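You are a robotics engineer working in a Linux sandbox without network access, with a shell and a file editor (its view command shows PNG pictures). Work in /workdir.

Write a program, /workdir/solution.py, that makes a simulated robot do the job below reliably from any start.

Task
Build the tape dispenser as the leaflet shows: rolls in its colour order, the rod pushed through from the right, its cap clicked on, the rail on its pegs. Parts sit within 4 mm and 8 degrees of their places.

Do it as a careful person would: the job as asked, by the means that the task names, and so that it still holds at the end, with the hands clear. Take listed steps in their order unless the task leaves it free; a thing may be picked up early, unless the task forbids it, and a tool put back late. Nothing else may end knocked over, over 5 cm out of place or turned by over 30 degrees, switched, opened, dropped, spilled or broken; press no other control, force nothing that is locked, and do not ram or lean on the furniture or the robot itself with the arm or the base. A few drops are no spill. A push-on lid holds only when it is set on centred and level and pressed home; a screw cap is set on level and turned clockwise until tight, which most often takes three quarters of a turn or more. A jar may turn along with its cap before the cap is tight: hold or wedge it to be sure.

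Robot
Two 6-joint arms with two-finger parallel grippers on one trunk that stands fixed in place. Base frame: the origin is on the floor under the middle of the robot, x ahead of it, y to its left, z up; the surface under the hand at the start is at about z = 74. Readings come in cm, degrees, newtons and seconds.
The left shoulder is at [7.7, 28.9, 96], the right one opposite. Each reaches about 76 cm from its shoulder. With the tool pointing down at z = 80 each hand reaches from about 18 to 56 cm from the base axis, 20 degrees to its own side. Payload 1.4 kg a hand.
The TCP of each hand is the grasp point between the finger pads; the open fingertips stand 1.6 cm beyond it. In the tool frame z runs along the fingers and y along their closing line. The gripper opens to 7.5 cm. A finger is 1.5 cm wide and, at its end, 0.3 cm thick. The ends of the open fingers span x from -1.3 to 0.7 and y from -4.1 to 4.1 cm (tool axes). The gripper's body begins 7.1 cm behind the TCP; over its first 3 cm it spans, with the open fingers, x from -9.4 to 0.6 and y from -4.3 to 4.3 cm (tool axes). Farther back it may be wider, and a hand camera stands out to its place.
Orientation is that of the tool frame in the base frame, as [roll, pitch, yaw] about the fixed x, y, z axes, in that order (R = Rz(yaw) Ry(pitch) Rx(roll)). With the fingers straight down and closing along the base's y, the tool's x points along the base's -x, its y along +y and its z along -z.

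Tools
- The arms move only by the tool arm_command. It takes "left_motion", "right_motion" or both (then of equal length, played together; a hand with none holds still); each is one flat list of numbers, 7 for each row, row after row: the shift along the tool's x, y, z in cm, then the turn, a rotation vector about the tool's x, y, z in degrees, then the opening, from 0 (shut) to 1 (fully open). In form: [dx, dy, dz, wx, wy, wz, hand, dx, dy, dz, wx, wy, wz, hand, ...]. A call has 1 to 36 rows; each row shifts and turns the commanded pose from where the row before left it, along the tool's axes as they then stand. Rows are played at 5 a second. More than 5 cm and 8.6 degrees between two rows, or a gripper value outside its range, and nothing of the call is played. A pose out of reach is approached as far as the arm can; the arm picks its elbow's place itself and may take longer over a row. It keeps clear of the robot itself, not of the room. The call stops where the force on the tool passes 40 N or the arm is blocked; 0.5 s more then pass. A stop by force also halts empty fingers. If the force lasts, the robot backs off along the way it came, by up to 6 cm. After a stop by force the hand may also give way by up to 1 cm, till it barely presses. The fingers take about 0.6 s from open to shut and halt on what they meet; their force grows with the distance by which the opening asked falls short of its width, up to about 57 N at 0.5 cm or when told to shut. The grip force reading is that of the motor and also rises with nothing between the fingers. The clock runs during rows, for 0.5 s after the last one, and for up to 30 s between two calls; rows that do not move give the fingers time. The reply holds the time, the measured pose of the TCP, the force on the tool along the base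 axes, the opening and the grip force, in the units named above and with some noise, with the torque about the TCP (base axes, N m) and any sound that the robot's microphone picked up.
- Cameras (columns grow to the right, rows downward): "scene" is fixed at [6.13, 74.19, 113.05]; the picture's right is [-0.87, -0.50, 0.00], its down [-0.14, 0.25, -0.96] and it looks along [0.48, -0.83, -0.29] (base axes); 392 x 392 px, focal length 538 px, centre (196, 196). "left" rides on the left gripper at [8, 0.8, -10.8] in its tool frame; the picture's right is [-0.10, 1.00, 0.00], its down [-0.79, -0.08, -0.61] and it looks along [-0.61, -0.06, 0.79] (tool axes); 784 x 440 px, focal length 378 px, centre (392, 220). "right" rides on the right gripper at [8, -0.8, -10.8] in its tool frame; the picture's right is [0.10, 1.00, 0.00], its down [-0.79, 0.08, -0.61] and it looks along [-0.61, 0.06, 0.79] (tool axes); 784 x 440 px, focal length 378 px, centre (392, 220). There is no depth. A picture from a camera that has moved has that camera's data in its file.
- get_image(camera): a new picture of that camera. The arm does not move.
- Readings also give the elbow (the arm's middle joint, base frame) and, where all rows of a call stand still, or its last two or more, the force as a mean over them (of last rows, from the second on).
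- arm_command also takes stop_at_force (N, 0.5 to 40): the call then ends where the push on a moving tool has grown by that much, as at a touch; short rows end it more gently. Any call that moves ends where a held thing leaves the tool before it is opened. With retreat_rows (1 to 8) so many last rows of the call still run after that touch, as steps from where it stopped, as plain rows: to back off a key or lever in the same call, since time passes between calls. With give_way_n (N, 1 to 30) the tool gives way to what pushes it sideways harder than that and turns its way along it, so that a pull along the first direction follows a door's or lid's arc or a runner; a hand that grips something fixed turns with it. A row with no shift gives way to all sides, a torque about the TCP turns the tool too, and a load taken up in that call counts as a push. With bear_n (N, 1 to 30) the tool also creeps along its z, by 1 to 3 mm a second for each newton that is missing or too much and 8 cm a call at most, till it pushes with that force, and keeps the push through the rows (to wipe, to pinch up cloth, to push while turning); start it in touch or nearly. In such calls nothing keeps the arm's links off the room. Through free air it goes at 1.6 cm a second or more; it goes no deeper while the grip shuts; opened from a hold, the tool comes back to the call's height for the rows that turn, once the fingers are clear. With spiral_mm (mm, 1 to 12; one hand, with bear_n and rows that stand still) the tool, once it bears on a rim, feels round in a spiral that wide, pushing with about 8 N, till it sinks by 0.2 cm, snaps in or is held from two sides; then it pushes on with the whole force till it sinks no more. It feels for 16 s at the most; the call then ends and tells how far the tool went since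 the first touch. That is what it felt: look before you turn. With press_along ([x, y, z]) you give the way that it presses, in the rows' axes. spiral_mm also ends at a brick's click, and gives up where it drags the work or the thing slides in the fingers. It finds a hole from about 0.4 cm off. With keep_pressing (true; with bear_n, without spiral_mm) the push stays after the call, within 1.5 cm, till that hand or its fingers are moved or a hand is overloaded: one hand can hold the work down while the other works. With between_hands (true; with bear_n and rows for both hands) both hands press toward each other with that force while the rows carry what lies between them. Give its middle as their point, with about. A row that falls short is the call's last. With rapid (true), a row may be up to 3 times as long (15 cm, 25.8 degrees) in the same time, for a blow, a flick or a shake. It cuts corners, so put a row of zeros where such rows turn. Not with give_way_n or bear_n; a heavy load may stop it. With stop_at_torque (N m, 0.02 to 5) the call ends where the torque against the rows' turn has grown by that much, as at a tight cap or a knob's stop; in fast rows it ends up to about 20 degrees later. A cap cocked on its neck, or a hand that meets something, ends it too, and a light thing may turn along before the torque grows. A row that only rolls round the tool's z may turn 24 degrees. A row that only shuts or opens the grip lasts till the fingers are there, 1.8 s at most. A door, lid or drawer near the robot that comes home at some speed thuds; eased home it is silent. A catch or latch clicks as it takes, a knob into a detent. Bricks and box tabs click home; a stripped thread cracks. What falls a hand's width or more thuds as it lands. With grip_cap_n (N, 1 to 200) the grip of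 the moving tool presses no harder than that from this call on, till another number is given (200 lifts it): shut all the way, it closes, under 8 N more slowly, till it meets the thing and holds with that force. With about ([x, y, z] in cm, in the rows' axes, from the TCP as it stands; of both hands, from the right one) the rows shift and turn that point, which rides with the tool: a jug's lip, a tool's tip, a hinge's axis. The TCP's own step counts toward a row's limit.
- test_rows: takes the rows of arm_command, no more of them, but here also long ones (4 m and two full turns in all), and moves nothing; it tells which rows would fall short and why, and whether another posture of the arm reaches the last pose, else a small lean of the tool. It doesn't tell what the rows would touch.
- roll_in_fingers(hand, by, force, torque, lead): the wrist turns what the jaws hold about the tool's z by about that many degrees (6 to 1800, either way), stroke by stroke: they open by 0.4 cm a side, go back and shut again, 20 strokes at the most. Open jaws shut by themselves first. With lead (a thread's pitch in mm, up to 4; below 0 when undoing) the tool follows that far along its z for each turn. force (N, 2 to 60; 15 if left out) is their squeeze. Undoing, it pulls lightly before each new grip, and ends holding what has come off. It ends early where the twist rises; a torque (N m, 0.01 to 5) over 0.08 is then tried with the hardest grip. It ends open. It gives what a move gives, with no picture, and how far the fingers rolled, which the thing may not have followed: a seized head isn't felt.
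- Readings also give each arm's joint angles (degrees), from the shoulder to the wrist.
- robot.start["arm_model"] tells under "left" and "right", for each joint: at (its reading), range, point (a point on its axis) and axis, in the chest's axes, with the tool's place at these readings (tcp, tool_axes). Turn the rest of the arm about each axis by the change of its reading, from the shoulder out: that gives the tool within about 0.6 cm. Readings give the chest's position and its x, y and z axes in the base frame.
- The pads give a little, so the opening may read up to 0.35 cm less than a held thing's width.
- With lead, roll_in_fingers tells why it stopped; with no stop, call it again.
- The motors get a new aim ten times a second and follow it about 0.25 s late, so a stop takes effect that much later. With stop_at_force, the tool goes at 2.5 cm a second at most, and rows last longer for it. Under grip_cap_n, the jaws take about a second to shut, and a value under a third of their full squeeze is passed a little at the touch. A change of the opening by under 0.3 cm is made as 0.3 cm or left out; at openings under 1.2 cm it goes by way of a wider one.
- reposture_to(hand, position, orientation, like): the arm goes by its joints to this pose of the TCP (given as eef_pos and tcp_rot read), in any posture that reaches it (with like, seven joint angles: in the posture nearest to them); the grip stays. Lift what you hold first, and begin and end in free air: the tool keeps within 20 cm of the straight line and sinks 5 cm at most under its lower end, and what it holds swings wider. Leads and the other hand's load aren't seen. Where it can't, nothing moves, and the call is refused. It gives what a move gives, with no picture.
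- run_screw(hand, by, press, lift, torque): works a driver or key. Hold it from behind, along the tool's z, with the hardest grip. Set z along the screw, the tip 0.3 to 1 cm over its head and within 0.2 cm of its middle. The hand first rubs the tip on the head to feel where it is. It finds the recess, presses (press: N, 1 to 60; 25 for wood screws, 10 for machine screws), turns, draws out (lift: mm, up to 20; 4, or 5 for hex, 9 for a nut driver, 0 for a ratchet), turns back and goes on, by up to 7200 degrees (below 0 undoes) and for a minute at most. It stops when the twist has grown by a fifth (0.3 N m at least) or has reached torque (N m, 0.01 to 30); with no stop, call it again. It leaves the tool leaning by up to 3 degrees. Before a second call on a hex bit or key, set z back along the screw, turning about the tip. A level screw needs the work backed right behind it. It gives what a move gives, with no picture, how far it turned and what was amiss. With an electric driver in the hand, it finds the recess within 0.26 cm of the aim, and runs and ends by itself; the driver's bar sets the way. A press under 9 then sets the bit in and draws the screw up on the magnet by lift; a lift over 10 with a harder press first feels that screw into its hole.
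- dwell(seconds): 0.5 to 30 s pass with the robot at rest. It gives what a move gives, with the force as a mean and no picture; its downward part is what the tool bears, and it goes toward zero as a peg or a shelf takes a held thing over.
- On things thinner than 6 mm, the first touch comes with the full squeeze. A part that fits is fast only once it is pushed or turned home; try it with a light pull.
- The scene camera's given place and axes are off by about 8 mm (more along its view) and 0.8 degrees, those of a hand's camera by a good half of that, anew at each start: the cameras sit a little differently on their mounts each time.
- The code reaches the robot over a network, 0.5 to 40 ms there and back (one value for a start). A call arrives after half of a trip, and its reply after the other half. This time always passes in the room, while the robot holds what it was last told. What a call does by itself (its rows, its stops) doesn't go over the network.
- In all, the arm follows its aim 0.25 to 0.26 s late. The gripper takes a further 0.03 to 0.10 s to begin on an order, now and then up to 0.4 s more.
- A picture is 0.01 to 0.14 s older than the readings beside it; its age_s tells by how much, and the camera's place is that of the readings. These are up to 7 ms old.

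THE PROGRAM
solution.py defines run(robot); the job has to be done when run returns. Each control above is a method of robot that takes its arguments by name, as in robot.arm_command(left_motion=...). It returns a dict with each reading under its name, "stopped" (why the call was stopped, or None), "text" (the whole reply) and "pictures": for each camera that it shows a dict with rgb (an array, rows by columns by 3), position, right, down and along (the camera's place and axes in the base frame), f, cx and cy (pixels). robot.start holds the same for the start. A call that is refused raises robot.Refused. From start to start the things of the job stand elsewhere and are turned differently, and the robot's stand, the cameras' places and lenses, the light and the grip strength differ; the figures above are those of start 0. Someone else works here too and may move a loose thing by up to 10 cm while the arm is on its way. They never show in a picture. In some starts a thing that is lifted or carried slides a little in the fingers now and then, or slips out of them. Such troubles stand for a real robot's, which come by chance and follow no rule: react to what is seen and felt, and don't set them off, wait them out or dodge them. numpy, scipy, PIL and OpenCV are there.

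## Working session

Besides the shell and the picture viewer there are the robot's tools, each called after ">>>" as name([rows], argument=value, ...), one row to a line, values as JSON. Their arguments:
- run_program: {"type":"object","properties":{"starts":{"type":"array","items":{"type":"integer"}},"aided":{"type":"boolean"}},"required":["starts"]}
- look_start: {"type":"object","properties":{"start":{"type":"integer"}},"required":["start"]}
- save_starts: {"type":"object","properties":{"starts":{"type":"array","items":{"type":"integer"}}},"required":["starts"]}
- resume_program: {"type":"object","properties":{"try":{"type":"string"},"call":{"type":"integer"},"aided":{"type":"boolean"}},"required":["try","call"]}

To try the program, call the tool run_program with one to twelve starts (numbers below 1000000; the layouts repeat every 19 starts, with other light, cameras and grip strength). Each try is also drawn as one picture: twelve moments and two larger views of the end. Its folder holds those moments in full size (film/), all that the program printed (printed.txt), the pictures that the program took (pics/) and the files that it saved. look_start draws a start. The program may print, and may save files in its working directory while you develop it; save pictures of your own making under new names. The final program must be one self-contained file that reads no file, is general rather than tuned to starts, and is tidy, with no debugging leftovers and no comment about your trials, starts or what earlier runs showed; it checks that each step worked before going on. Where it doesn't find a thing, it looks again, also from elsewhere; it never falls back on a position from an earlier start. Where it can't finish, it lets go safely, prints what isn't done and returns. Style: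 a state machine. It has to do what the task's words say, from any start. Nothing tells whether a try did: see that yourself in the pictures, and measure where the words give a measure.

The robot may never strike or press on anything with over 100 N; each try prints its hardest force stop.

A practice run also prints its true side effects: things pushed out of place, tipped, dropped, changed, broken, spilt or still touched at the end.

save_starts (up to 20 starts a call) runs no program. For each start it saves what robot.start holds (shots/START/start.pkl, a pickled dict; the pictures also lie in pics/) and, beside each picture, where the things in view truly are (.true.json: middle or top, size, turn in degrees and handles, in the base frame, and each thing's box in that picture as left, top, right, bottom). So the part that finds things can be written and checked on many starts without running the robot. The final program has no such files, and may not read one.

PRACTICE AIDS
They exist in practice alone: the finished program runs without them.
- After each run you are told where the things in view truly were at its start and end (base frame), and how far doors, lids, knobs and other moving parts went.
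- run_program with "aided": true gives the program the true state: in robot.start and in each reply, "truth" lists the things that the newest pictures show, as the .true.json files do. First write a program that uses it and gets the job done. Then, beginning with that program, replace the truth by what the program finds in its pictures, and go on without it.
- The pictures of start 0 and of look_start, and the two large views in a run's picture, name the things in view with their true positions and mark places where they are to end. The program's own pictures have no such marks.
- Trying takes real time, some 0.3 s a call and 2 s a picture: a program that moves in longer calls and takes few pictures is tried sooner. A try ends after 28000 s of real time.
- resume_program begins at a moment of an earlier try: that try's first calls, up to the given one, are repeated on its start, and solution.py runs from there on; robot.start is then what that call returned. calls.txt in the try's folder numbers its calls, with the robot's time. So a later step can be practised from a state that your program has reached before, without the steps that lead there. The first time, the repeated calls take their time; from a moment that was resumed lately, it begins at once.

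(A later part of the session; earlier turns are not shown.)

```bash
cd /workdir && wc -l src/* && cat src/j_job.py
```

```text
   189 src/a_head.py
   151 src/b_kin.py
   235 src/c_view.py
   165 src/d_fit.py
   125 src/e_parts.py
   321 src/f_arm.py
    82 src/g_find.py
   180 src/h_scene.py
   295 src/i_hands.py
   450 src/j_job.py
  2193 total
# ---------------------------------------------------------------- the job

# Stations of the left hand, mirrored for the right: distance from the robot, place along the board, yaw and pitch.
SURVEY = ((25, 8, -15, 0), (33, 18, -90, 0), (37, 33, -15, -10), (32, 42, -90, -5), (26, 28, 0, -5))
SEARCH = ((22, 14, -40, -20), (36, 8, 0, -10), (36, 24, -30, -10), (24, 36, 20, -15))
ROD_SHOWN = shift(0, -21, 2) @ ROD_SEAT
SITE_YAW = -5   # spares the right wrist while it holds the rod far out


class Job(Hands):
    """One method for each state."""

    def __init__(self, robot):
        super().__init__(robot)
        self.robot, self.start, self.order = robot, robot.start, None
        self.based = self.homed = self.clicked = self.checked = False
        self.drag, self.faults = 0.0, []
        self.head_grasp = Grasp(0, self.right, pinch((0, -10, -0.4), 0, 90, 40, -12), 2.4, 4.0)
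        self.cap_grasp = Grasp(0, self.left, pinch((0, 0.3, -0.4), 0, -90, 45), 2.4, 4.0)

    def get_bearings(self):
        """Ties both hand cameras to the board."""
        for arm in self.arms:
            arm.find_mount(View(self.start["pictures"][arm.hand]))
        self.lookouts = []
        for arm in self.arms:
            for x, y, yaw, pitch in ((26, 26, 0, -5), (27, 34, 0, -5), (27, 18, 10, 0), (32, 38, 0, 0), (30, 42, -20, 0)):
                pose = shift(x, y * arm.side, 99) @ tool_axes(yaw * arm.side, pitch)
                arm.swing(arm.kin.inverse(pose), opening=0 if arm.mount is not None else OPEN)
                view = self.look(arm)
                if view.fixed:
                    self.lookouts.append(view)
                    break
            else:
                raise Trouble("the %s camera does not find the board" % arm.hand)
        return "survey"

    def roaming(self):
        """The arms that hold nothing that is built in."""
        return [arm for arm in self.arms if not arm.load or arm.load.seat is None]

    def survey(self):
        """Looks over the whole board with the free hands and finds every part."""
        views, self.lookouts = self.lookouts, []
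        for arm in self.roaming():
            self.park(arm)
        for stations, least in ((SURVEY, 0.6), (SEARCH, 0.5)):
            for arm in self.roaming():
                for x, y, yaw, pitch in stations:
                    pose = shift(self.spot(x, 0)[0, 3], y * arm.side, 20 + 4 * bool(arm.load)) @ tool_axes(yaw * arm.side, pitch)
                    self.travel(arm, self.nearest(arm, pose), None if arm.load else 0)
                    views += [view for view in [self.look(arm)] if view.fixed]
                self.park(arm)
            self.check_parts(views)
            self.search(views, least)
            if not self.lost():
                break
        else:
            raise Trouble("the %s is not to be seen" % self.lost()[0].name)
        self.racks = self.racks or [(Solid(part.rack), flat(*part.pose[:2, 3], yaw_of(part.pose)))
                                    for part in self.parts if part.rack is not None]

    def read_leaflet(self):
        """Reads the colour order from the leaflet behind the board."""
        for arm, y, distance in ((self.right, -14, 30), (self.right, -20, 26), (self.left, -6, 30), (self.left, 10, 34)):
            self.watch(arm, (24, y, 6), 0, 35, distance, shift())
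            self.order = leaflet_order(self.look(arm))
            self.park(arm)
            if self.order:
                return
        raise Trouble("the leaflet cannot be read")

    def check_parts(self, views):
        """Forgets the place of every loose part that is not where it was."""
        for part in self.parts:
            loose = part.seat is None or part is self.cap and not self.clicked
            if loose and part.pose is not None and all(arm.load is not part for arm in self.arms):
                try:
                    self.relocate(part, views)
                except Trouble:
                    part.pose = part.seat = None
                    self.set_base(self.base.pose)

    def site_cost(self, pose):
        """How ill a place suits the work on the base."""
        x, y, _ = apply(inverse(self.left.cal.robot), pose[:3, 3])
        block = BASE.at(pose)[:1]
        room = clearance(block, self.bodies([self.base, self.rail]), 2.5)
        blocked = clearance(block, RAIL.at(self.rail.pose)) < 2.5
        return ((x - 32) / 4) ** 2 + ((y - 2.5) / 2.5) ** 2 + ((yaw_of(pose) - SITE_YAW) / 3) ** 2 + (2.5 - room) ** 3 + 1.5 * blocked

    def place_base(self):
        """Brings the base square before the robot with its pegs in front; tells whether it is there."""
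        sites = [self.spot(x, y, SITE_YAW) for x in range(28, 40) for y in range(0, 9)]
        costs = [self.site_cost(site) for site in sites]
        site = sites[np.argmin(costs)]
        good = self.site_cost(self.base.pose) < min(costs) + 1.2
        block = BASE.at(self.base.pose if good else site)[:1]
        note("site", site[:3, 3], min(costs), self.site_cost(self.base.pose))  #dev
        if clearance(block, RAIL.at(self.rail.pose)) < (1.8 if good else 2.5):
            spots = self.free_spots(self.rail, range(22, 46, 2), range(-30, 40, 4), (0, 180), 3.5)
            goals = [(0.03 * sum(apart(pose, self.rail.pose) * np.array([1, 0.1])) + 0.1 * max(pose[0, 3] - site[0, 3], 0), pose)
                     for pose in spots if clearance(block, RAIL.at(pose), 4) >= 3.5]
            self.convey(self.rail, self.handles(self.rail), sorted(goals, key=first)[:30], 30)
        elif not good:
            self.convey(self.base, self.handles(self.base), [(0, site)], 200)
        else:
            self.based = True

    def set_divider(self):
        slot = min(y for y in SLOTS if not any(d.seat is not None and abs(d.seat[1, 3] - y) < 1 for d in self.dividers))
        part = min((d for d in self.dividers if d.seat is None), key=lambda d: d.pose[1, 3])
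        seat = shift(AXIS_X, slot, AXIS_Z)
        over = shift(z=3.1) @ seat
        grasps = [Grasp(abs(pitch - 20) / 30, self.left, pinch((0, 0, 0.5), 0, -90, pitch), 5.6, 7.0) for pitch in (5, 20)]
        grasps += [Grasp(9, self.left, pinch((0, 0.2, 1), 0, -90, 52), 5.6, 7.2)]   # for one that lies flat
        grasp = self.choose(part, grasps, [self.base.pose @ seat])
        arm = grasp.arm
        self.take(part, grasp, 30, 2.5)
        self.travel(arm, arm.joints(self.base.pose @ shift(z=0.5) @ over @ grasp.tool))
        self.poise(arm, lambda: self.base.pose @ over, box((-2.8, 2.8), (0,), (-3.7, 0)), (0.1, 0.08, 0.3))
        self.guide(arm, [shift(z=-0.15) @ seat], 2.5)
        self.let_go(arm, 5)
        self.check_seat(part, seat, [self.look(arm)], LEAN, HINGE)

    def set_roll(self):
        part, y = next((roll, y) for colour, y in zip(self.order[::-1], CRADLES[::-1]) for roll in self.rolls
                       if roll.name.startswith(colour) and roll.seat is None)

        def cornered(aside, height, tilt):
            return shift(AXIS_X, y + aside, TOP + height) @ spin(X, tilt) @ shift(0, 1.25, 2.2)

        over, low = cornered(-0.45, 0.7, 20), cornered(-1.25, -3.3, 0)
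        grasps = [Grasp(abs(pitch - 8) / 30, self.right, pinch((0, 0, 1.35), 0, 0, pitch), 2.5, 4.2) for pitch in (-5, 8, 20, 35)]
        grasp = self.choose(part, grasps, [self.base.pose @ over, self.base.pose @ low])
        arm = grasp.arm
        self.take(part, grasp, 15, 2.5)
        self.travel(arm, arm.joints(self.base.pose @ shift(z=0.7) @ over @ grasp.tool))
        for push in (2.1, 2.4, 2.7):
            self.poise(arm, lambda: self.base.pose @ over, np.array([(0, -1.25, -2.2)]), (0.25, 0.15, 0.25))
            if self.guide(arm, [cornered(-0.45, -0.55, 20), cornered(0.2 - push, -0.55, 20), cornered(-push, -0.55, 0),
                                cornered(-push, -1.3, 0)], 2.5)[2] < 0.6 and self.guide(arm, [cornered(-1.25, -2, 0), low], 2.5)[2] < 0.6:
                break
            arm.line(shift(z=TOP + 3.5 - (arm.pose @ arm.hold)[2, 3]) @ arm.pose)
        else:
            raise Trouble("the %s does not go between its dividers" % part.name)
        self.let_go(arm, 3)
        self.check_seat(part, shift(AXIS_X, y, ROLL_Z), [self.look(arm)], (0.2, 0.25, 0.3, 2, 0, 2))

    def row(self):
        """The built-in dividers from right to left."""
        return sorted(self.dividers, key=lambda part: part.place[1, 3])

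    def take_rod(self):
        """The left hand holds the rod while the right changes from a grasp that reaches it to one that threads it."""
        if self.left.load is not self.rod:
            grasps = [Grasp((20 - pitch + roll) / 40, self.right, pinch((0, -9.8, -0.5), 0, 90, pitch, roll), 2.4, 4.0)
                      for pitch in (0, 10, 20) for roll in (0, 10)]
            grasp = self.choose(self.rod, grasps, [self.base.pose @ ROD_SHOWN])
            self.take(self.rod, grasp, 200, 3)
            self.travel(self.right, self.right.joints(self.base.pose @ ROD_SHOWN @ grasp.tool))
            self.sight_load(self.right, [self.look(self.right)])
            self.rod.spread = CARRIED
            self.seize(self.rod, Grasp(0, self.left, pinch((0, 7.5, -0.9), 0, -90, 25), 1.0, 3.5), 200)
        if self.right.load:
            self.let_go(self.right, 3)
        self.seize(self.rod, self.head_grasp, 200)
        self.let_go(self.left, 3)

    def aim_rod(self):
        """Lines the rod up with the holes and feels its tip into the first."""
        arm, before = self.right, shift(y=-20.6) @ ROD_SEAT
        self.travel(arm, arm.joints(self.base.pose @ shift(0, -1, 0.5) @ before @ inverse(arm.hold)))
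        self.watch(self.left, (AXIS_X, -10, AXIS_Z), -10, 20, 22)
        self.poise(arm, lambda: self.base.pose @ shift(x=self.row()[0].seat[0, 3] - AXIS_X) @ before,
                   np.array([(0, 10.7, 0), (0, -9.7, 0)]), np.array([(0.12, 0.4, 0.12), (0.3, 0.4, 0.3)]), 1.5 * Y, self.left)
        tru(self, "poised")  #dev
        self.steady(self.row()[0])
        press = self.drive_rod(-18.5, self.row()[0], 4)
        if press.short > 0.5:
            self.guide(arm, [before], 3)
            raise Trouble("the rod misses the first hole")
        self.rod.seat, self.rod.place, self.rod.spread = inverse(self.base.pose) @ self.rod.pose, ROD_SEAT, THREADED

    def steady(self, part):
        """Pinches a built-in divider by its top, which stands it upright."""
        arm = self.left
        grasp, rise = Grasp(0, arm, pinch((0, 0, 2.5), 0, 0, 10), 0.5, 3.0), shift(z=2.8)
        if arm.load is not part:
            if arm.load:
                self.let_go(arm, 2.8)
            self.travel(arm, arm.joints(rise @ self.base.pose @ part.place @ grasp.tool), grasp.opening)
            self.track_base([self.look(arm)])
            self.close_on(part, grasp, self.base.pose @ part.place @ grasp.tool, rise, 200)
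            tru(self, "steady")  #dev

    def bear(self, arm, seat, sign=1):
        """A push, or pull, along the rod by the hand that holds its head or its cap."""
        middle = apply(arm.hold, (0, -9.7 if arm.load is self.rod else 0, 0))
        return Push(arm, self.base.pose @ seat @ inverse(arm.hold), middle, -sign * arm.side * self.base.pose[:3, 1])

    def sight_hands(self):
        """Looks where the base and the held parts have got to."""
        self.track_base([self.look(arm, free=not arm.load) for arm in self.arms])
        for arm in self.arms:
            if arm.load:
                self.check_grip(arm)
        tru(self, "relaxed")  #dev
        note("rod at", difference(self.base.pose @ ROD_SEAT, self.rod.pose) * [1, 1, 1, 57, 57, 57])  #dev

    def drive_rod(self, depth, divider, most, known=0.0):
        """Moves the rod to so far beyond its seat while the left hand bears down on a divider, and so on the base."""
        self.steady(divider)
        sign = np.sign(depth - self.rod_depth())
        down = self.base.pose[:3, :3] @ unit(np.array([0, -0.3 * sign, -1]))
        press = Press(self.bear(self.right, shift(z=-0.05) @ ROD_SEAT, sign), Weight(self.left, self.left.pose, self.left.hold[:3, 3], down), 4)
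        press.close(sign * depth, 1.5, most, known)
        self.sight_hands()
        return press

    def rod_depth(self):
        return (inverse(self.base.pose @ ROD_SEAT) @ self.rod.pose)[1, 3]

    def holes_passed(self):
        return int((SLOTS < ROD_SEAT[1, 3] + self.rod_depth() + 9.8).sum())

    def push_rod(self):
        """Pushes the rod through one more hole. It sits tight, and would lever a loose divider out of its slot."""
        self.hold_end(self.rod)
        passed, row = self.holes_passed(), self.row()
        depth, most = SLOTS[-1 - passed] + 1.7 - 10.7 - ROD_SEAT[1, 3], self.drag + 6 if passed else 26
        for divider in (row[max(passed - 1, 0)], row[passed]):
            press = self.drive_rod(depth, divider, most, self.drag)
            if self.holes_passed() > passed:
                self.drag = self.drag if passed else press.force
                return
            if passed:
                self.drive_rod(depth - 2.8, divider, most)
        raise Trouble("the rod does not go through a hole")

    def home_rod(self):
        """Pushes the rod a little too far, since drawing it back rights the divider that it has dragged over."""
        self.hold_end(self.rod)
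        for extra in (2, 5):
            self.drive_rod(0.55, self.row()[4], self.drag + extra, self.drag)
            if self.rod_depth() > -0.15:
                break
        else:
            raise Trouble("the rod does not go home")
        for _ in range(2):
            if self.rod_depth() > 0.12:
                self.right.line(shift(*-(0.1 + self.rod_depth()) * self.base.pose[:3, 1]) @ self.right.pose, free=False)
                self.sight_hands()
        self.let_go(self.right, 3)
        self.let_go(self.left, 3)
        self.homed = True

    def headroom(self, arm, seat):
        """How far short of its seat the load must stop for the fingers to stay off the outer dividers."""
        outer = [body for y in SLOTS[[0, -1]] for body in DIVIDER.at(shift(AXIS_X, y, AXIS_Z))]
        return next(short for short in np.arange(0, 8, 0.1) if short > 7.8 or clearance(
            finger_solids(shift(y=arm.side * short) @ seat @ inverse(arm.hold), arm.width), outer, 0.1) >= 0.1)

    def hold_end(self, part):
        """Takes the built-in rod by its head, or its cap, with the hand leaning away from the dividers."""
        grasp = self.head_grasp if part is self.rod else self.cap_grasp
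        arm = grasp.arm
        if arm.load is part and self.headroom(arm, part.place) < 0.45:
            return
        if arm.load:
            self.let_go(arm, 3)
        self.seize(part, grasp, 200 if part is self.rod else 50)

    def rod_end(self):
        """The pose of the cap when it is home on the rod, as the rod lies in the last hole."""
        x, _, z = self.row()[-1].seat[:3, 3]
        return shift(x, CAP_SEAT[1, 3] + self.rod_depth(), z)

    def set_cap(self):
        """Slides the cap onto the rod's tip."""
        grasps = [Grasp(abs(36 - pitch) / 20, self.left, pinch((0, 0.35, pitch / 100 - 0.5), 0, -90, pitch), 2.4, 4.0)
                  for pitch in (32, 36)]
        grasp = self.choose(self.cap, grasps, [self.base.pose @ CAP_SEAT])
        arm, before = grasp.arm, shift(y=2.4)
        self.hold_end(self.rod)
        self.take(self.cap, grasp, 50, 3)
        self.travel(arm, arm.joints(self.base.pose @ shift(0, 2.5, 0.5) @ before @ self.rod_end() @ grasp.tool))
        self.poise(arm, lambda: self.base.pose @ before @ self.rod_end(), np.array([(0, -1.1, 0)]), (0.08, 0.3, 0.08), -1.5 * Y)
        tru(self, "poised")  #dev
        if self.press_cap(-max(self.headroom(arm, CAP_SEAT) - 0.5 - self.rod_depth(), 0.2), 10).short > 0.7:
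            self.guide(arm, [before @ self.rod_end()], 3)
            raise Trouble("the cap does not slide onto the rod")
        self.cap.seat, self.cap.place, self.cap.spread = inverse(self.base.pose) @ self.cap.pose, CAP_SEAT, CAPPED

    def press_cap(self, depth, most):
        press = Press(self.bear(self.left, self.rod_end()), self.bear(self.right, shift(y=self.rod_depth()) @ ROD_SEAT))
        press.close(depth, 1.4, most)
        self.clicked = press.snapped
        self.sight_hands()
        return press

    def click_cap(self):
        """Presses cap and head toward each other till the cap is heard to click."""
        self.hold_end(self.rod)
        self.hold_end(self.cap)
        self.press_cap(1.5, 32)
        if not self.clicked:
            raise Trouble("the cap does not click")

    def set_rail(self):
        """Lowers the rail onto its pegs, watched from the side by the other hand."""
        grasps = [Grasp(pitch / 30, arm, pinch((0, -y * arm.side, 0.55), 0, -90 * arm.side, pitch), 1.4, 3.0)
                  for arm in self.arms for pitch, y in ((5, 0.5), (15, 1.25))]
        grasp = self.choose(self.rail, grasps, [self.base.pose @ RAIL_SEAT])
        arm, watcher, over = grasp.arm, self.other(grasp.arm), shift(z=1.9) @ RAIL_SEAT
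        self.take(self.rail, grasp, 40, 2.5)
        self.travel(arm, arm.joints(self.base.pose @ shift(-1.5, 0, 1) @ over @ grasp.tool))
        self.watch(watcher, (PEG_X, PEG_Y * watcher.side, 4), -55 * watcher.side, 35, 25)
        self.poise(arm, lambda: self.base.pose @ over, box((0,), (-PEG_Y, PEG_Y), (-1.3,)), (0.08, 0.08, 0.25), watcher=watcher)
        tru(self, "poised")  #dev
        self.guide(arm, [shift(z=0.2) @ RAIL_SEAT], 2)
        tru(self, "down")  #dev
        push = Push(arm, self.base.pose @ RAIL_SEAT @ inverse(arm.hold), arm.hold[:3, 3], -Z)
        for most in (4, 10, 18):
            Press(push).close(0.5, 2, most)
            if push.depth > -0.35:
                break
        else:
            self.guide(arm, [over], 3)
            raise Trouble("the rail does not go onto its pegs")
        self.let_go(arm, 4, 2.0)
        self.check_seat(self.rail, RAIL_SEAT, [self.look(arm), self.look(watcher)], SEATED)
        self.checked = False

    def inspect(self):
        """Stands leaning dividers upright, which centres the rolls too, and measures all that is built in."""
        for arm in self.arms:
            if arm.load:
                self.let_go(arm, 4)
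        self.park(self.right)
        untouched = list(self.dividers)
        while True:
            self.watch(self.left, (AXIS_X, 0, AXIS_Z), 0, 5, 24)
            view = self.look(self.left)
            self.track_base([view])
            tru(self, "inspect")  #dev
            leaning = [part for part in self.row() if part in untouched and apart(part.seat, part.place)[1] > 2.5]
            if not leaning:
                break
            self.steady(leaning[0])
            self.let_go(self.left, 2.8)
            untouched.remove(leaning[0])
        self.park(self.left)
        self.watch(self.right, (AXIS_X, -2, AXIS_Z), 0, 5, 26)
        views, self.faults = [view, self.look(self.right)], []
        self.park(self.right)
        for part in self.parts:
            if part.seat is not None:
                place = self.base.pose @ part.place
                fit = max((self.fit(part, place, SEATED, [view]) for view in views), key=lambda fit: fit.support * min(fit.count, 30))
                far, angle = apart(place, fit.pose)
                note("final", part.name, difference(place, fit.pose) * [1, 1, 1, 57, 57, 57], fit.support, fit.count)  #dev
                if fit.support < 0.5 or far > 0.4 or angle > 8:
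                    self.faults.append("the %s is not seen to sit in its place" % part.name)
        self.checked = True

    def lift_clear(self, arm):
        if self.height(arm, arm.q) < 10:
            arm.line(shift(z=10.5 - self.height(arm, arm.q)) @ arm.pose)

    def recover(self):
        """Frees the hands of what is lost or built in, but for a rod that needs support, and lifts them clear."""
        for arm in self.arms:
            if arm.load and not self.holds(arm):
                if arm.load.seat is None and self.other(arm).load is not arm.load:
                    arm.load.pose = None
                arm.load = None
                arm.grip(arm.grasp.opening)
        for arm in self.arms:
            if arm.load and arm.load.seat is not None and (arm.load is not self.rod or self.homed):
                self.let_go(arm, 4)
        if self.left.load and self.left.load is self.right.load:
            self.let_go(self.left, 4)
        for arm in self.roaming():
            self.lift_clear(arm)
        return "survey"

    def give_up(self):
        """Sets down what the hands still carry, and lifts them clear."""
        for arm in self.arms:
            try:
                if arm.load and arm.load.seat is None:
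                    self.put_down(arm)
            except (Trouble, self.robot.Refused) as trouble:
                print("put_down: %s" % trouble)
            try:
                if arm.load:
                    self.let_go(arm, 4)
                self.lift_clear(arm)
            except (Trouble, self.robot.Refused) as trouble:
                print("lift_clear: %s" % trouble)

    def next_state(self):
        if not self.order:
            return "read_leaflet"
        if not self.based:
            return "place_base"
        for state, parts in (("set_divider", self.dividers), ("set_roll", self.rolls)):
            if any(part.seat is None for part in parts):
                return state
        if self.rod.seat is None:
            ready = self.right.load is self.rod and self.right.grasp is self.head_grasp and not self.left.load
            return "aim_rod" if ready else "take_rod"
        if not self.homed:
            return "push_rod" if self.holes_passed() < 5 else "home_rod"
        if self.cap.seat is None:
            return "set_cap"
        if not self.clicked:
            return "click_cap"
        if not self.checked:
            return "inspect"
        return "set_rail" if self.rail.seat is None else None

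    def undone(self):
        steps = ["the %s is not built in" % part.name for part in self.parts[1:] if part.seat is None]
        steps += ["the rod is not home"] * (not self.homed) + ["the cap is not clicked on"] * (not self.clicked)
        return list(dict.fromkeys(steps + self.faults))

    def run(self, state="get_bearings"):
        """Goes from state to state till all is done, or till one stage has taken too many tries."""
        tries = collections.Counter()
        while state:
            checkpoint(self, state)  #dev
            stage = sum(part.seat is not None for part in self.parts)
            tries[stage] += 1
            if tries[stage] > 25 or tries[stage, "troubles"] > 4:
                self.give_up()
                break
            try:
                state = getattr(self, state)() or self.next_state()
            except (Trouble, self.robot.Refused) as trouble:
                note("TROUBLE", state, trouble)  #dev
                print("%s: %s" % (state, trouble))
                tries[stage, "troubles"] += 1
                state = "recover" if state != "get_bearings" else state
        print("Not done: %s." % "; ".join(self.undone()) if self.undone() else "The dispenser is built.")


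def run(robot):
    Job(robot).run()
```

```bash
cd /workdir && cat src/i_hands.py
```

```text
# ---------------------------------------------------------------- handling parts

Grasp = collections.namedtuple("Grasp", "cost arm tool width opening")


def pinch(point, bite, yaw, pitch, roll=0.0):
    """The tool's pose with the middle of its pads, so far behind the fingertips, at a point."""
    return shift(*point) @ spin(Y, -roll) @ tool_axes(yaw, pitch) @ shift(0.48 * bite, 0, bite - 1.6)


def first(option):
    return option[0]


class Hands(Scene):
    """Taking, carrying and setting down."""

    def effort(self, grasp, pose):
        """How awkward it is to hold a part at this pose, and a little over it."""
        tool = pose @ grasp.tool
        postures = [grasp.arm.joints(shift(z=z) @ tool) for z in (0, 4) if tool[2, 2] < -0.5]
        return sum(map(grasp.arm.strain, postures)) if postures and all(q is not None for q in postures) else np.inf

    def fits_round(self, grasp, pose):
        """Whether the open hand has room round a part that lies at this pose."""
        q = grasp.arm.joints(pose @ grasp.tool)
        return self.room(grasp.arm, q, grasp.opening, alone=True, enough=0.5) > 0.03

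    def approaches(self, grasp, poses):
        """Those of the poses at which a hand can take a part like that, with their cost, the easiest first."""
        options = [(self.effort(grasp, pose) + 4 * (1 - pose[2, 2]), pose) for pose in poses]
        return (option for option in sorted(options, key=first) if option[0] < np.inf and self.fits_round(grasp, option[1]))

    def choose(self, part, grasps, goals):
        """The easiest grasp that serves where the part lies and at all the goals; failing one, it is laid down anew."""
        for arm in self.arms:
            if arm.load is part:
                return arm.grasp
        grasps = [grasp._replace(cost=grasp.cost + sum(self.effort(grasp, goal) for goal in goals)) for grasp in grasps]
        grasps = [grasp for grasp in grasps if grasp.cost < np.inf]
        for _ in range(3 if grasps else 0):
            options = [(cost + grasp.cost, pose, grasp) for grasp in grasps for cost, pose in self.approaches(grasp, part.alike())]
            if options:
                cost, pose, grasp = min(options, key=first)
                part.pose = pose
                note("chose", part.name, grasp.arm.hand, cost, grasp.cost)  #dev
                return grasp
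            self.convey(part, self.handles(part), list(itertools.islice(self.handy_spots(part, grasps), 30 + 170 * part.round)), 15)
        raise Trouble("no hand can take the %s as it lies" % part.name)

    def handy_spots(self, part, grasps):
        """Free spots, with their cost and the best first, at and round which one of the grasps can take the part."""
        spots = self.spots(part, range(27, 50, 2), range(-27, 40, 3), range(0, 360, 15))
        costs = [min(self.effort(grasp, spot) for grasp in grasps) + 0.02 * apart(spot, part.pose)[0] for spot in spots]
        for cost, spot in sorted(zip(costs, spots), key=first):
            if cost < np.inf and self.is_free(part, spot, 1.5) and all(
                    any(any(self.approaches(grasp, [shift(*d) @ spot])) for grasp in grasps) for d in box((-0.5, 0.5), (-0.5, 0.5), (0,))):
                yield cost, spot

    def handles(self, part):
        """All the grasps by which a loose part can be moved about or tipped over."""
        def either_way(cost, point, yaw, pitches, width, opening):
            return [Grasp(cost + abs(pitch) / 60, arm, pinch(point, 0, yaw + turned, pitch), width, opening)
                    for arm in self.arms for turned in (0, 180) for pitch in pitches]

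        if part is self.base:
            across = [grasp for y in CRADLES[1:4] for grasp in either_way(abs(y) / 3, (AXIS_X, y, DECK + 0.45), 90, (0, 20, 35), 4.94, 6.6)]
            return across + either_way(1.5, (-0.4, 0, DECK + 0.45), 0, (0, 20, 35), 2.5, 3.0)
        if part is self.rail:
            return either_way(0, (0, 0, 0), 90, (-10, 10, 30), 1.4, 3.2)
        if part is self.rod:
            return either_way(0, (0, -3, -0.6), 90, (0, 20), 1.0, 3.0)
        if part is self.cap:
            return either_way(0, (0, 0, -0.4), 90, (10,), 2.4, 4.0) + either_way(0, (0, 0, 0), 90, (-40, 50, 90), 2.4, 4.0)
        if part in self.rolls:
            return either_way(0, (0, 0, 1.35), 0, (0, 20), 2.5, 4.2) + either_way(0, (0, 0, 0), 90, (-40, 50, 90), 4.4, 6.2)
        return [grasp._replace(tool=spin(X, -90) @ grasp.tool) for pitch in (0, -15, 15)
                for grasp in either_way(0, (0, 0, abs(pitch) / 100 - 0.13), 90, (pitch,), 5.6, 7.2)]

    def relocate(self, part, views):
        """Corrects the pose of a part that is about where it was thought to be."""
        if part.seat is not None:
            self.track_base(views)
        fit = self.fit(part, part.pose, part.spread, views)
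        note("relocate", part.name, difference(part.pose, fit.pose) * [1, 1, 1, 57, 57, 57], fit.support, fit.count)  #dev
        if fit.support < 0.5 and 0 < fit.count < 25:   # all but hidden
            return
        if fit.support < 0.5:
            raise Trouble("the %s is not where it was" % part.name)
        if part is self.base:
            self.set_base(fit.pose)
        self.book(part, fit.pose)

    def track_base(self, views):
        """Follows the base and the lean of its dividers, as far as these pictures show them."""
        fits = [self.fit(self.base, self.base.pose, (0.15, 0.15, 0, 0, 0, 0.7), views)]
        if fits[0].support < 0.75:
            fits = [max(fits[0], self.fit(self.base, self.base.pose, self.base.spread, views), key=lambda fit: fit.support)]
        note("track", difference(self.base.pose, fits[0].pose)[[0, 1, 5]] * [1, 1, 57], fits[0].support, fits[0].count)  #dev
        if fits[0].count > 25 and fits[0].support > 0.6:
            self.set_base(fits[0].pose)
        for part in self.dividers:
            if part.seat is not None:
                fits.append(self.fit(part, self.base.pose @ part.place, LEAN, views, HINGE))
                if fits[-1].count > 25 and fits[-1].support > 0.6:
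                    self.book(part, fits[-1].pose)
        LOG[-1] += " " + " ".join("%.1f/%.2f" % (np.degrees(rotvec(f.pose[:3, :3])[0]), f.support) for f in fits[1:])  #dev
        if sum(fit.count * (fit.support - 0.5) for fit in fits) < 0:
            raise Trouble("the base is not where it was")

    def seize(self, part, grasp, force):
        """Closes a hand on a part, from above and after a last look at it."""
        arm = grasp.arm
        rise = shift(z=max(highest(part.shape.at(part.pose)), 1.5) + 1.5 - lowest(finger_solids(part.pose @ grasp.tool, 0)))
        for _ in range(3):
            self.travel(arm, arm.joints(rise @ part.pose @ grasp.tool), grasp.opening)
            self.relocate(part, [self.look(arm)])
            if apart(arm.pose, rise @ part.pose @ grasp.tool)[0] < 2:
                break
        return self.close_on(part, grasp, part.pose @ grasp.tool, rise, force)

    def close_on(self, part, grasp, tool, rise, force):
        arm = grasp.arm
        arm.arrive(rise @ tool)
        arm.line(tool, free=False)
        note("at grasp", difference(tool, arm.pose) * [1, 1, 1, 57, 57, 57])  #dev
        if apart(tool, arm.pose)[0] > 0.5:
            arm.line(rise @ tool)
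            raise Trouble("the fingers did not get round the %s" % part.name)
        miss = difference(np.eye(4), inverse(tool) @ arm.pose) * [1, 0, 1, 0, 1, 0]
        arm.grip(0, force)
        arm.load, arm.hold, arm.grasp = part, inverse(grasp.tool @ nudge(np.eye(4), miss)), grasp
        note("gripped", arm.width, arm.squeeze, difference(tool, arm.pose) * [1, 1, 1, 57, 57, 57])  #dev
        self.check_grip(arm)
        arm.lag.doubt(0.5)
        return tool

    def take(self, part, grasp, force, lift):
        arm = grasp.arm
        if arm.load is part:
            return
        if not self.other(arm).load:
            self.park(self.other(arm))
        tool = self.seize(part, grasp, force)
        arm.origin = part.pose
        arm.reach(shift(z=lift) @ tool, 0.5)
        note("lifted", arm.width, difference(shift(z=lift) @ tool, arm.pose) * [1, 1, 1, 57, 57, 57], arm.reply[arm.hand + "_wrist_force"])  #dev
        self.check_grip(arm)

    def holds(self, arm):
        return -0.55 < arm.width - arm.grasp.width < 0.35

    def check_grip(self, arm):
        self.book(arm.load, arm.pose @ arm.hold)
        if not self.holds(arm):
            raise Trouble("the %s is not in the fingers" % arm.load.name)

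    def let_go(self, arm, rise, opening=None):
        """Opens the fingers a little and draws the hand up."""
        self.book(arm.load, arm.pose @ arm.hold)
        arm.play([arm.q + arm.lag.at(0)])
        arm.grip(opening or arm.grasp.opening)
        arm.lag.doubt(0.5)
        arm.load = None
        arm.line(shift(z=rise) @ arm.pose)

    def sight_load(self, arm, views):
        """Corrects how the load sits in the fingers."""
        axes = arm.hold[:3, :3].T ** 2
        spread = np.r_[axes @ (0.35, 0.12, 0.35), axes @ (2, 5, 2)]
        fit = self.fit(arm.load, arm.pose @ arm.hold, spread, views, inverse(arm.hold)[:3, 3])
        note("hold", difference(arm.pose @ arm.hold, fit.pose) * [1, 1, 1, 57, 57, 57], fit.support, fit.count, fit.error)  #dev
        if fit.support < 0.5:
            raise Trouble("the %s does not show in the fingers" % arm.load.name)
        arm.hold, arm.load.pose = inverse(arm.pose) @ fit.pose, fit.pose

    def poise(self, arm, goal, points, tolerance, way=-1.5 * Z, watcher=None):
        """Brings the load by eye to a pose, asked for anew after each look, until these points of it are right."""
        def miss():
            return np.abs((apply(inverse(goal()) @ arm.pose @ arm.hold, points) - points) / tolerance).max()

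        for attempt in range(6):
            self.check_grip(arm)
            views = [self.look(arm)] + ([self.look(watcher)] if watcher else [])
            self.sight_load(arm, views)
            self.track_base(views)
            note("poise", (apply(inverse(goal()) @ arm.pose @ arm.hold, points) - points).ravel())  #dev
            if attempt and miss() < 1 + 0.15 * attempt:
                return
            for _ in range(4):
                arm.arrive(goal() @ inverse(arm.hold), way)
                note("  trim", miss(), 0)  #dev
                if miss() < 0.9:
                    break
        raise Trouble("the %s cannot be held steady over its place" % arm.load.name)

    def guide(self, arm, seats, speed):
        """Leads the load through poses on the base."""
        poses = [arm.pose] + [self.base.pose @ seat @ inverse(arm.hold) for seat in seats]
        stopped = arm.follow(arm.through(poses[:1] + [T for a, b in zip(poses, poses[1:]) for T in between(a, b, speed)]), free=False)
        miss = difference(self.base.pose @ seats[-1], arm.pose @ arm.hold)
        note("guided", miss * [1, 1, 1, 57, 57, 57], stopped)  #dev
        return miss[:3]

    def check_seat(self, part, seat, views, spread, pivot=(0, 0, 0)):
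        """Looks whether a part sits in its place on the base, and books it as built in."""
        self.track_base(views)
        fit = self.fit(part, self.base.pose @ seat, spread, views, pivot)
        far, angle = apart(self.base.pose @ seat, fit.pose)
        note("seated", part.name, difference(self.base.pose @ seat, fit.pose) * [1, 1, 1, 57, 57, 57], fit.support, fit.count)  #dev
        if fit.support < 0.5 or far > 0.45 or angle > 8:
            part.seat = None
            raise Trouble("the %s does not sit in its place" % part.name)
        part.pose, part.seat, part.place = fit.pose, inverse(self.base.pose) @ fit.pose, seat

    def carriage(self, part, grasp, start, goal):
        """The lowest clear way of a part to a goal on the mat, as a list of its poses."""
        arm, way, up = grasp.arm, goal[:3, 3] - start[:3, 3], start[:3, :3] @ goal[2, :3]
        tilt = unit(cross(up, Z)) * np.arccos(min(up[2], 1))
        short = wrap(yaw_of(goal @ inverse(frame(turn(tilt)) @ start)))
        for height, angle in itertools.product((2.2, 3.2, 4.8, 6.4, 9.2), (short, short - np.copysign(360, short))):
            steps = eased(int(max(np.linalg.norm(way) / 1.2, (abs(angle) + np.degrees(np.linalg.norm(tilt))) / 4)) + 3)
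            poses = [frame(turn(np.radians(s * angle) * Z) @ turn(s * tilt) @ start[:3, :3], start[:3, 3] + s * way + height * Z)
                     for s in (0, *steps)]
            path = [arm.joints(pose @ grasp.tool) for pose in poses]
            if all(q is not None for q in path) and np.abs(np.diff(path, axis=0)).max() < 15 and all(
                    self.room(arm, q, grasp.width, (part, inverse(grasp.tool)), True, 1.4) > 1.3 for q in path[::2]):
                return poses
        return None

    def spots(self, part, xs, ys, yaws, rest=None):
        """Poses in which a part lies on the mat; what can roll stays away from the rim."""
        rest = frame((part.laid[0] if rest is None else rest)[:3, :3])
        rest[2, 3] = -lowest(part.shape.at(rest))
        poses = [self.spot(x, y, yaw) @ rest for x, y, yaw in itertools.product(xs, ys, yaws)]
        return [pose for pose in poses if (np.abs(apply(pose, part.shape.points)[:, :2]) < BOARD + 0.5 - 4 * part.round).all()]

    def is_free(self, part, pose, gap):
        return clearance(part.shape.at(pose)[:2], self.bodies([part]) + [(LEAFLET, np.eye(4))], gap) >= gap

    def free_spots(self, part, xs, ys, yaws, gap, rest=None):
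        return [pose for pose in self.spots(part, xs, ys, yaws, rest) if self.is_free(part, pose, gap)]

    def put_down(self, arm):
        """Puts the load back where it was taken from, or else on a free spot."""
        part, grasp = arm.load, arm.grasp._replace(tool=inverse(arm.hold))
        spots = self.free_spots(part, range(26, 46, 4), range(-32, 33, 8), (yaw_of(part.pose),), 2)
        for pose in [arm.origin] * (arm.origin is not None) + spots:
            if self.effort(grasp, pose) < np.inf and (pose is arm.origin or self.fits_round(grasp, shift(z=0.2) @ pose)):
                self.travel(arm, arm.joints(shift(z=4) @ pose @ grasp.tool))
                arm.arrive(shift(z=2) @ pose @ grasp.tool)
                arm.line(pose @ grasp.tool, free=False)
                return self.let_go(arm, 4)
        arm.line(shift(z=-self.height(arm, arm.q)) @ arm.pose, free=False, stop_at_force=20)

    def convey(self, part, grasps, goals, force):
        """Carries a part to the cheapest (cost, pose) goal, or to a stop from where another grasp gets there."""
        def stops():
            onward, lie = np.min([costs for costs, _ in ends], axis=0), min(itertools.chain(*starts), key=first)[1]
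            for pose in self.free_spots(part, range(28 + 3 * part.round, 46, 3), range(-30, 32, 4), range(0, 360, 30), 1.2, lie):
                there, cramped = efforts(pose), part.round and 6 - clearance(part.shape.at(pose), self.bodies([part]), 6)
                yield there + (there + onward).min() + 0.03 * apart(pose, goals[0][1])[0] + cramped, pose

        def efforts(pose):
            return np.array([grasp.cost / 2 + self.effort(grasp, pose) for grasp in grasps])

        starts = [list(self.approaches(grasp, part.alike())) for grasp in grasps]
        ends = [(cost + efforts(pose), pose) for cost, pose in goals]
        for targets in (ends, stops()) if goals and any(starts) else ():
            options = [(before + cost + grasp.cost / 2 + part.round * apart(start, goal)[1] / 30, grasp, start, goal)
                       for costs, goal in targets for cost, grasp, ways in zip(costs, grasps, starts) if cost < np.inf
                       for before, start in ways]
            roomy = (option for option in sorted(options, key=first)[:800] if self.fits_round(option[1], option[3]))
            for cost, grasp, start, goal in itertools.islice(roomy, 25):
                poses = self.carriage(part, grasp, start, goal)
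                if poses:
                    note("convey", part.name, grasp.arm.hand, cost, grasp.cost, grasp.width, goal[:3, 3], yaw_of(goal), poses[0][2, 3])  #dev
                    part.pose = start
                    return self.carry(part, grasp, poses, goal, force)
        raise Trouble("there is no way to carry the %s" % part.name)

    def carry(self, part, grasp, poses, goal, force):
        arm, unloaded = grasp.arm, grasp.arm.lag.at(0)
        self.take(part, grasp, force, poses[0][2, 3] - part.pose[2, 3])
        arm.follow(arm.through([pose @ grasp.tool for pose in poses]))
        self.check_grip(arm)
        arm.reach(poses[-1] @ grasp.tool, 0.4)
        arm.line(goal @ grasp.tool, free=False)
        arm.lag.bias = unloaded
        note("down", difference(goal @ grasp.tool, arm.pose) * [1, 1, 1, 57, 57, 57])  #dev
        self.let_go(arm, 4)
        part.pose, part.spread = goal, min(part.rests[::-1], key=lambda rest: np.linalg.norm(np.abs(rest[0][2]) - np.abs(goal[2])))[2]
        self.relocate(part, [self.look(arm)])
```

```bash
cd /workdir && cat src/h_scene.py
```

```text
# ---------------------------------------------------------------- the scene

LEAFLET = Solid([(x + 0.25 * z, y, z) for x in (19.5, 32) for y in (-32, 30) for z in (-1, 29)])
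BESIDE = [Solid(box((-17, 32), (side * 47, side * 75), (-1, 6))) for side in (1, -1)]
TRUNK = [Solid(box((-20, 13), (-45, 45), (60, 89))), Solid(box((-20, 10), (-45, 45), (89, 105)))]


def lowest(bodies):
    return min(apply(T, solid.points)[:, 2].min() for solid, T in bodies)


def highest(bodies):
    return max(apply(T, solid.points)[:, 2].max() for solid, T in bodies)


class Scene:
    """Both arms and what is known of the things round them."""

    def __init__(self, robot):
        self.left, self.right = self.arms = Arm(robot, "left"), Arm(robot, "right")
        self.racks = []
        self.base = Part("base", BASE, BASE_RESTS, guises=[spin(Z, 180)])
        rolled = [spin(Z, yaw) @ spin(Y, angle) for angle in (0, 15, 30) for yaw in (0, 180)][1:]
        self.rolls = [Part(colour + " roll", roll_shape(colour), ROLL_RESTS, rolled, rack=(2.4, 2.8, 1.3), laid=1)
                      for colour in ROLL_COLOURS]
        self.rod = Part("rod", ROD, ROD_RESTS, rack=(1.0, 8.0, 1.4), laid=1)
        self.cap = Part("cap", CAP, CAP_RESTS, guises=[spin(Z, a) for a in (90, 180, 270)], rack=(1.3, 1.3, 0.7))
        self.dividers = [Part("divider", DIVIDER, DIVIDER_RESTS, [spin(Z, 180)], rack=(3.2, 0.9, 0.95), laid=2) for _ in SLOTS]
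        self.rail = Part("rail", RAIL, RAIL_RESTS, [spin(Z, 180)])
        for part in (*self.rolls, self.rod, self.cap):
            part.round = True
        self.parts = [self.base, *self.rolls, self.rod, self.cap, *self.dividers, self.rail]

    def other(self, arm):
        return self.right if arm is self.left else self.left

    def bodies(self, without=(), racks=True):
        """The solids of all parts whose place is known, and of the racks."""
        return [body for part in self.parts if part.pose is not None and part not in without
                for body in part.shape.at(part.pose)] + self.racks * racks

    def room(self, arm, q, width=None, load=None, alone=False, enough=2.0):
        """The clearance of an arm in a posture, with its load or with a given (part, hold)."""
        part, hold = load or (arm.load, arm.hold)
        *hand, forearm = arm.solids(q, width)
        hand += part.shape.at(arm.cal.pose(q, arm.slack) @ hold) if part else []
        fixed = [(solid, np.eye(4)) for solid in (LEAFLET, *BESIDE)]
        least = clearance(hand + [forearm], self.bodies([part]) + fixed, min(lowest(hand), enough))
        if not alone:
            least = clearance(hand + [forearm], self.other(arm).solids(), least + 2) - 2
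        return clearance(hand, [(solid, arm.cal.robot) for solid in TRUNK], least + 1.5) - 1.5

    def height(self, arm, q):
        """How far the fingers or their load are over the mat."""
        tool = arm.cal.pose(q, arm.slack)
        return lowest(finger_solids(tool, arm.width) + (arm.load.shape.at(tool @ arm.hold) if arm.load else []))

    def passable(self, arm, route, width, margin):
        """Whether the swings from posture to posture keep clear, and high except near their two ends."""
        ends = [(arm.kin.forward(q)[:3, 3], self.room(arm, q, width), self.height(arm, q)) for q in (route[0], route[-1])]
        for a, b in zip(route, route[1:]):
            far, angle = apart(arm.kin.forward(a), arm.kin.forward(b))
            for s in np.linspace(0, 1, int(far / 1.5 + angle / 6) + 3)[1:]:
                q, need, high = a + s * (b - a), margin, 9.5
                for tip, room, height in ends:
                    away = arm.kin.forward(q)[:3, 3] - tip
                    need = min(need, room - 0.25 + 0.15 * np.linalg.norm(away))
                    high = min(high, height - 2.5 + np.linalg.norm(away[:2]))
                if self.height(arm, q) < high or self.room(arm, q, width, enough=need + 0.1) < need:
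                    return False
        return True

    def nearest(self, arm, pose):
        """A posture in free air at this pose, or as near to it as the arm reaches."""
        easy = apply(arm.cal.robot, (31, 26 * arm.side, 93))
        for s in np.linspace(0, 1, 11):
            q = arm.joints(frame(pose[:3, :3], pose[:3, 3] + s * (easy - pose[:3, 3])))
            if q is not None and self.room(arm, q) > 1.5:
                return q
        return None

    def travel(self, arm, goal, opening=None):
        """Swings an arm to a posture, over whatever is in the way."""
        if goal is None:
            raise Trouble("a pose is out of reach")
        width = max(arm.width, opening or 0)
        here, there = arm.pose, arm.cal.pose(goal, arm.slack)
        routes, detours = [[]], []
        for height in (10.5, 14, 18):
            up, over = (self.nearest(arm, shift(z=max(height - self.height(arm, q), 0)) @ T)
                        for q, T in ((arm.q, here), (goal, there)))
            routes += [[up], [over], [up, over]]
            if up is not None and over is not None:
                halfway = shift(z=7) @ arm.cal.pose((up + over) / 2, arm.slack)
                detours += [[up, self.nearest(arm, pose), over] for pose in (halfway, self.parked(arm))]
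        for margin, route in itertools.product((1.5, 0.8), routes + detours):
            if all(q is not None for q in route) and self.passable(arm, [arm.q, *route, goal], width, margin):
                stopped = arm.swing(*route, goal, opening=opening)
                if stopped:
                    raise Trouble("the %s arm was stopped on its way: %s" % (arm.hand, stopped))
                return
        raise Trouble("the %s arm has no clear way" % arm.hand)

    def parked(self, arm):
        return arm.cal.robot @ shift(27, 36 * arm.side, 96) @ tool_axes(-30 * arm.side)

    def park(self, arm):
        q = self.nearest(arm, self.parked(arm))
        if q is None or np.abs(q - arm.q).max() > 5:
            self.travel(arm, q)

    def watch(self, arm, target, yaw, pitch, distance, origin=None):
        """Brings a camera to where it has a point of the base, or of another frame, in the clear part of its picture."""
        origin = self.base.pose if origin is None else origin
        axes = (origin @ tool_axes(yaw, pitch))[:3, :3]
        eye = apply(origin, target) - distance * axes @ arm.mount[:3, :3] @ unit(np.array([0, -0.3, 1]))
        self.travel(arm, self.nearest(arm, frame(axes, eye - axes @ arm.mount[:3, 3])), None if arm.load else 0)

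    def spot(self, x, y, yaw=0.0):
        """A pose on the mat, given by its place before the robot."""
        return flat(*apply(self.left.cal.robot, (x, y, 0))[:2], yaw)

    def look(self, arm, free=True):
        view = arm.look(free)
        view.fingers += self.other(arm).solids()
        KEEP.append(dict(jpg=cv2.imencode('.png', view.raw.astype(np.uint8))[1], f=view.f, pose=view.pose, fixed=view.fixed, tool=view.tool, width=arm.width, hand=arm.hand, parts=[p.pose for p in self.parts]))  #dev
        note('look', len(KEEP) - 1, arm.hand, view.fixed, arm.cal.rest[:3], arm.reply['time'])  #dev
        return view

    def fit(self, part, expected, spread, views, pivot=(0, 0, 0)):
        spread = np.array(spread) * [1, 1, 1, 1, not part.round, 1]
        riders = [rider for rider in self.parts if rider.seat is not None and part is self.base]
        others = self.bodies([part, *riders]) + [body for rider in riders for body in rider.shape.at(expected @ rider.seat)]
        return Fit(part.shape, expected, spread, views, others, pivot)

    def book(self, part, pose):
        part.pose = pose
        if part.seat is not None:
            part.seat = inverse(self.base.pose) @ pose

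    def set_base(self, pose):
        self.base.pose = pose
        for part in self.parts:
            if part.seat is not None:
                part.pose = None if pose is None else pose @ part.seat

    def best_guise(self, part, guess, spread, views):
        return max((self.fit(part, guess @ guise, spread, views) for guise in part.guises),
                   key=lambda fit: (fit.support - 0.6) * fit.count if fit.support > 0.6 else fit.support - 0.6)

    def lost(self):
        return [part for part in self.parts if part.pose is None and part.seat is None]

    def search(self, views, least):
        """Finds in these pictures the parts whose place is not known; each find explains what it hides."""
        fresh = []
        for threshold in (0.75, 0.64, 0.6, least, least):
            for shape in dict.fromkeys(part.shape for part in self.lost()):
                fresh += self.search_shape(shape, views, threshold)
                self.set_base(self.base.pose)
        for part in fresh:
            part.pose = self.fit(part, part.pose, np.array(part.spread) / 2, views).pose
        self.set_base(self.base.pose)

    def search_shape(self, shape, views, threshold):
        missing = [part for part in self.lost() if part.shape is shape]
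        found, finds, part = [], [], missing[0]
        for unusual, (rest, yaws, spread) in enumerate(part.rests):
            for guess in candidates(views, shape, rest, yaws, (2 if unusual else 6) + 2 * len(missing), self.bodies(racks=False)):
                fit = self.best_guise(part, guess, spread, views)
                found += [(fit.support - 0.08 * bool(unusual), fit.pose, spread)] * (fit.count > 50)
        for support, pose, spread in sorted(found, key=lambda item: -item[0]):
            others = self.bodies([self.base] * int(pose[2, 3] > DECK + 1.2), racks=False)
            if missing and support > threshold and clearance(shape.at(pose), others, 0) > -0.25:
                finds.append(missing.pop())
                finds[-1].pose, finds[-1].spread = pose, spread
                note("found", part.name, pose[:3, 3], round(yaw_of(pose), 1), support, threshold)  #dev
        return finds
```

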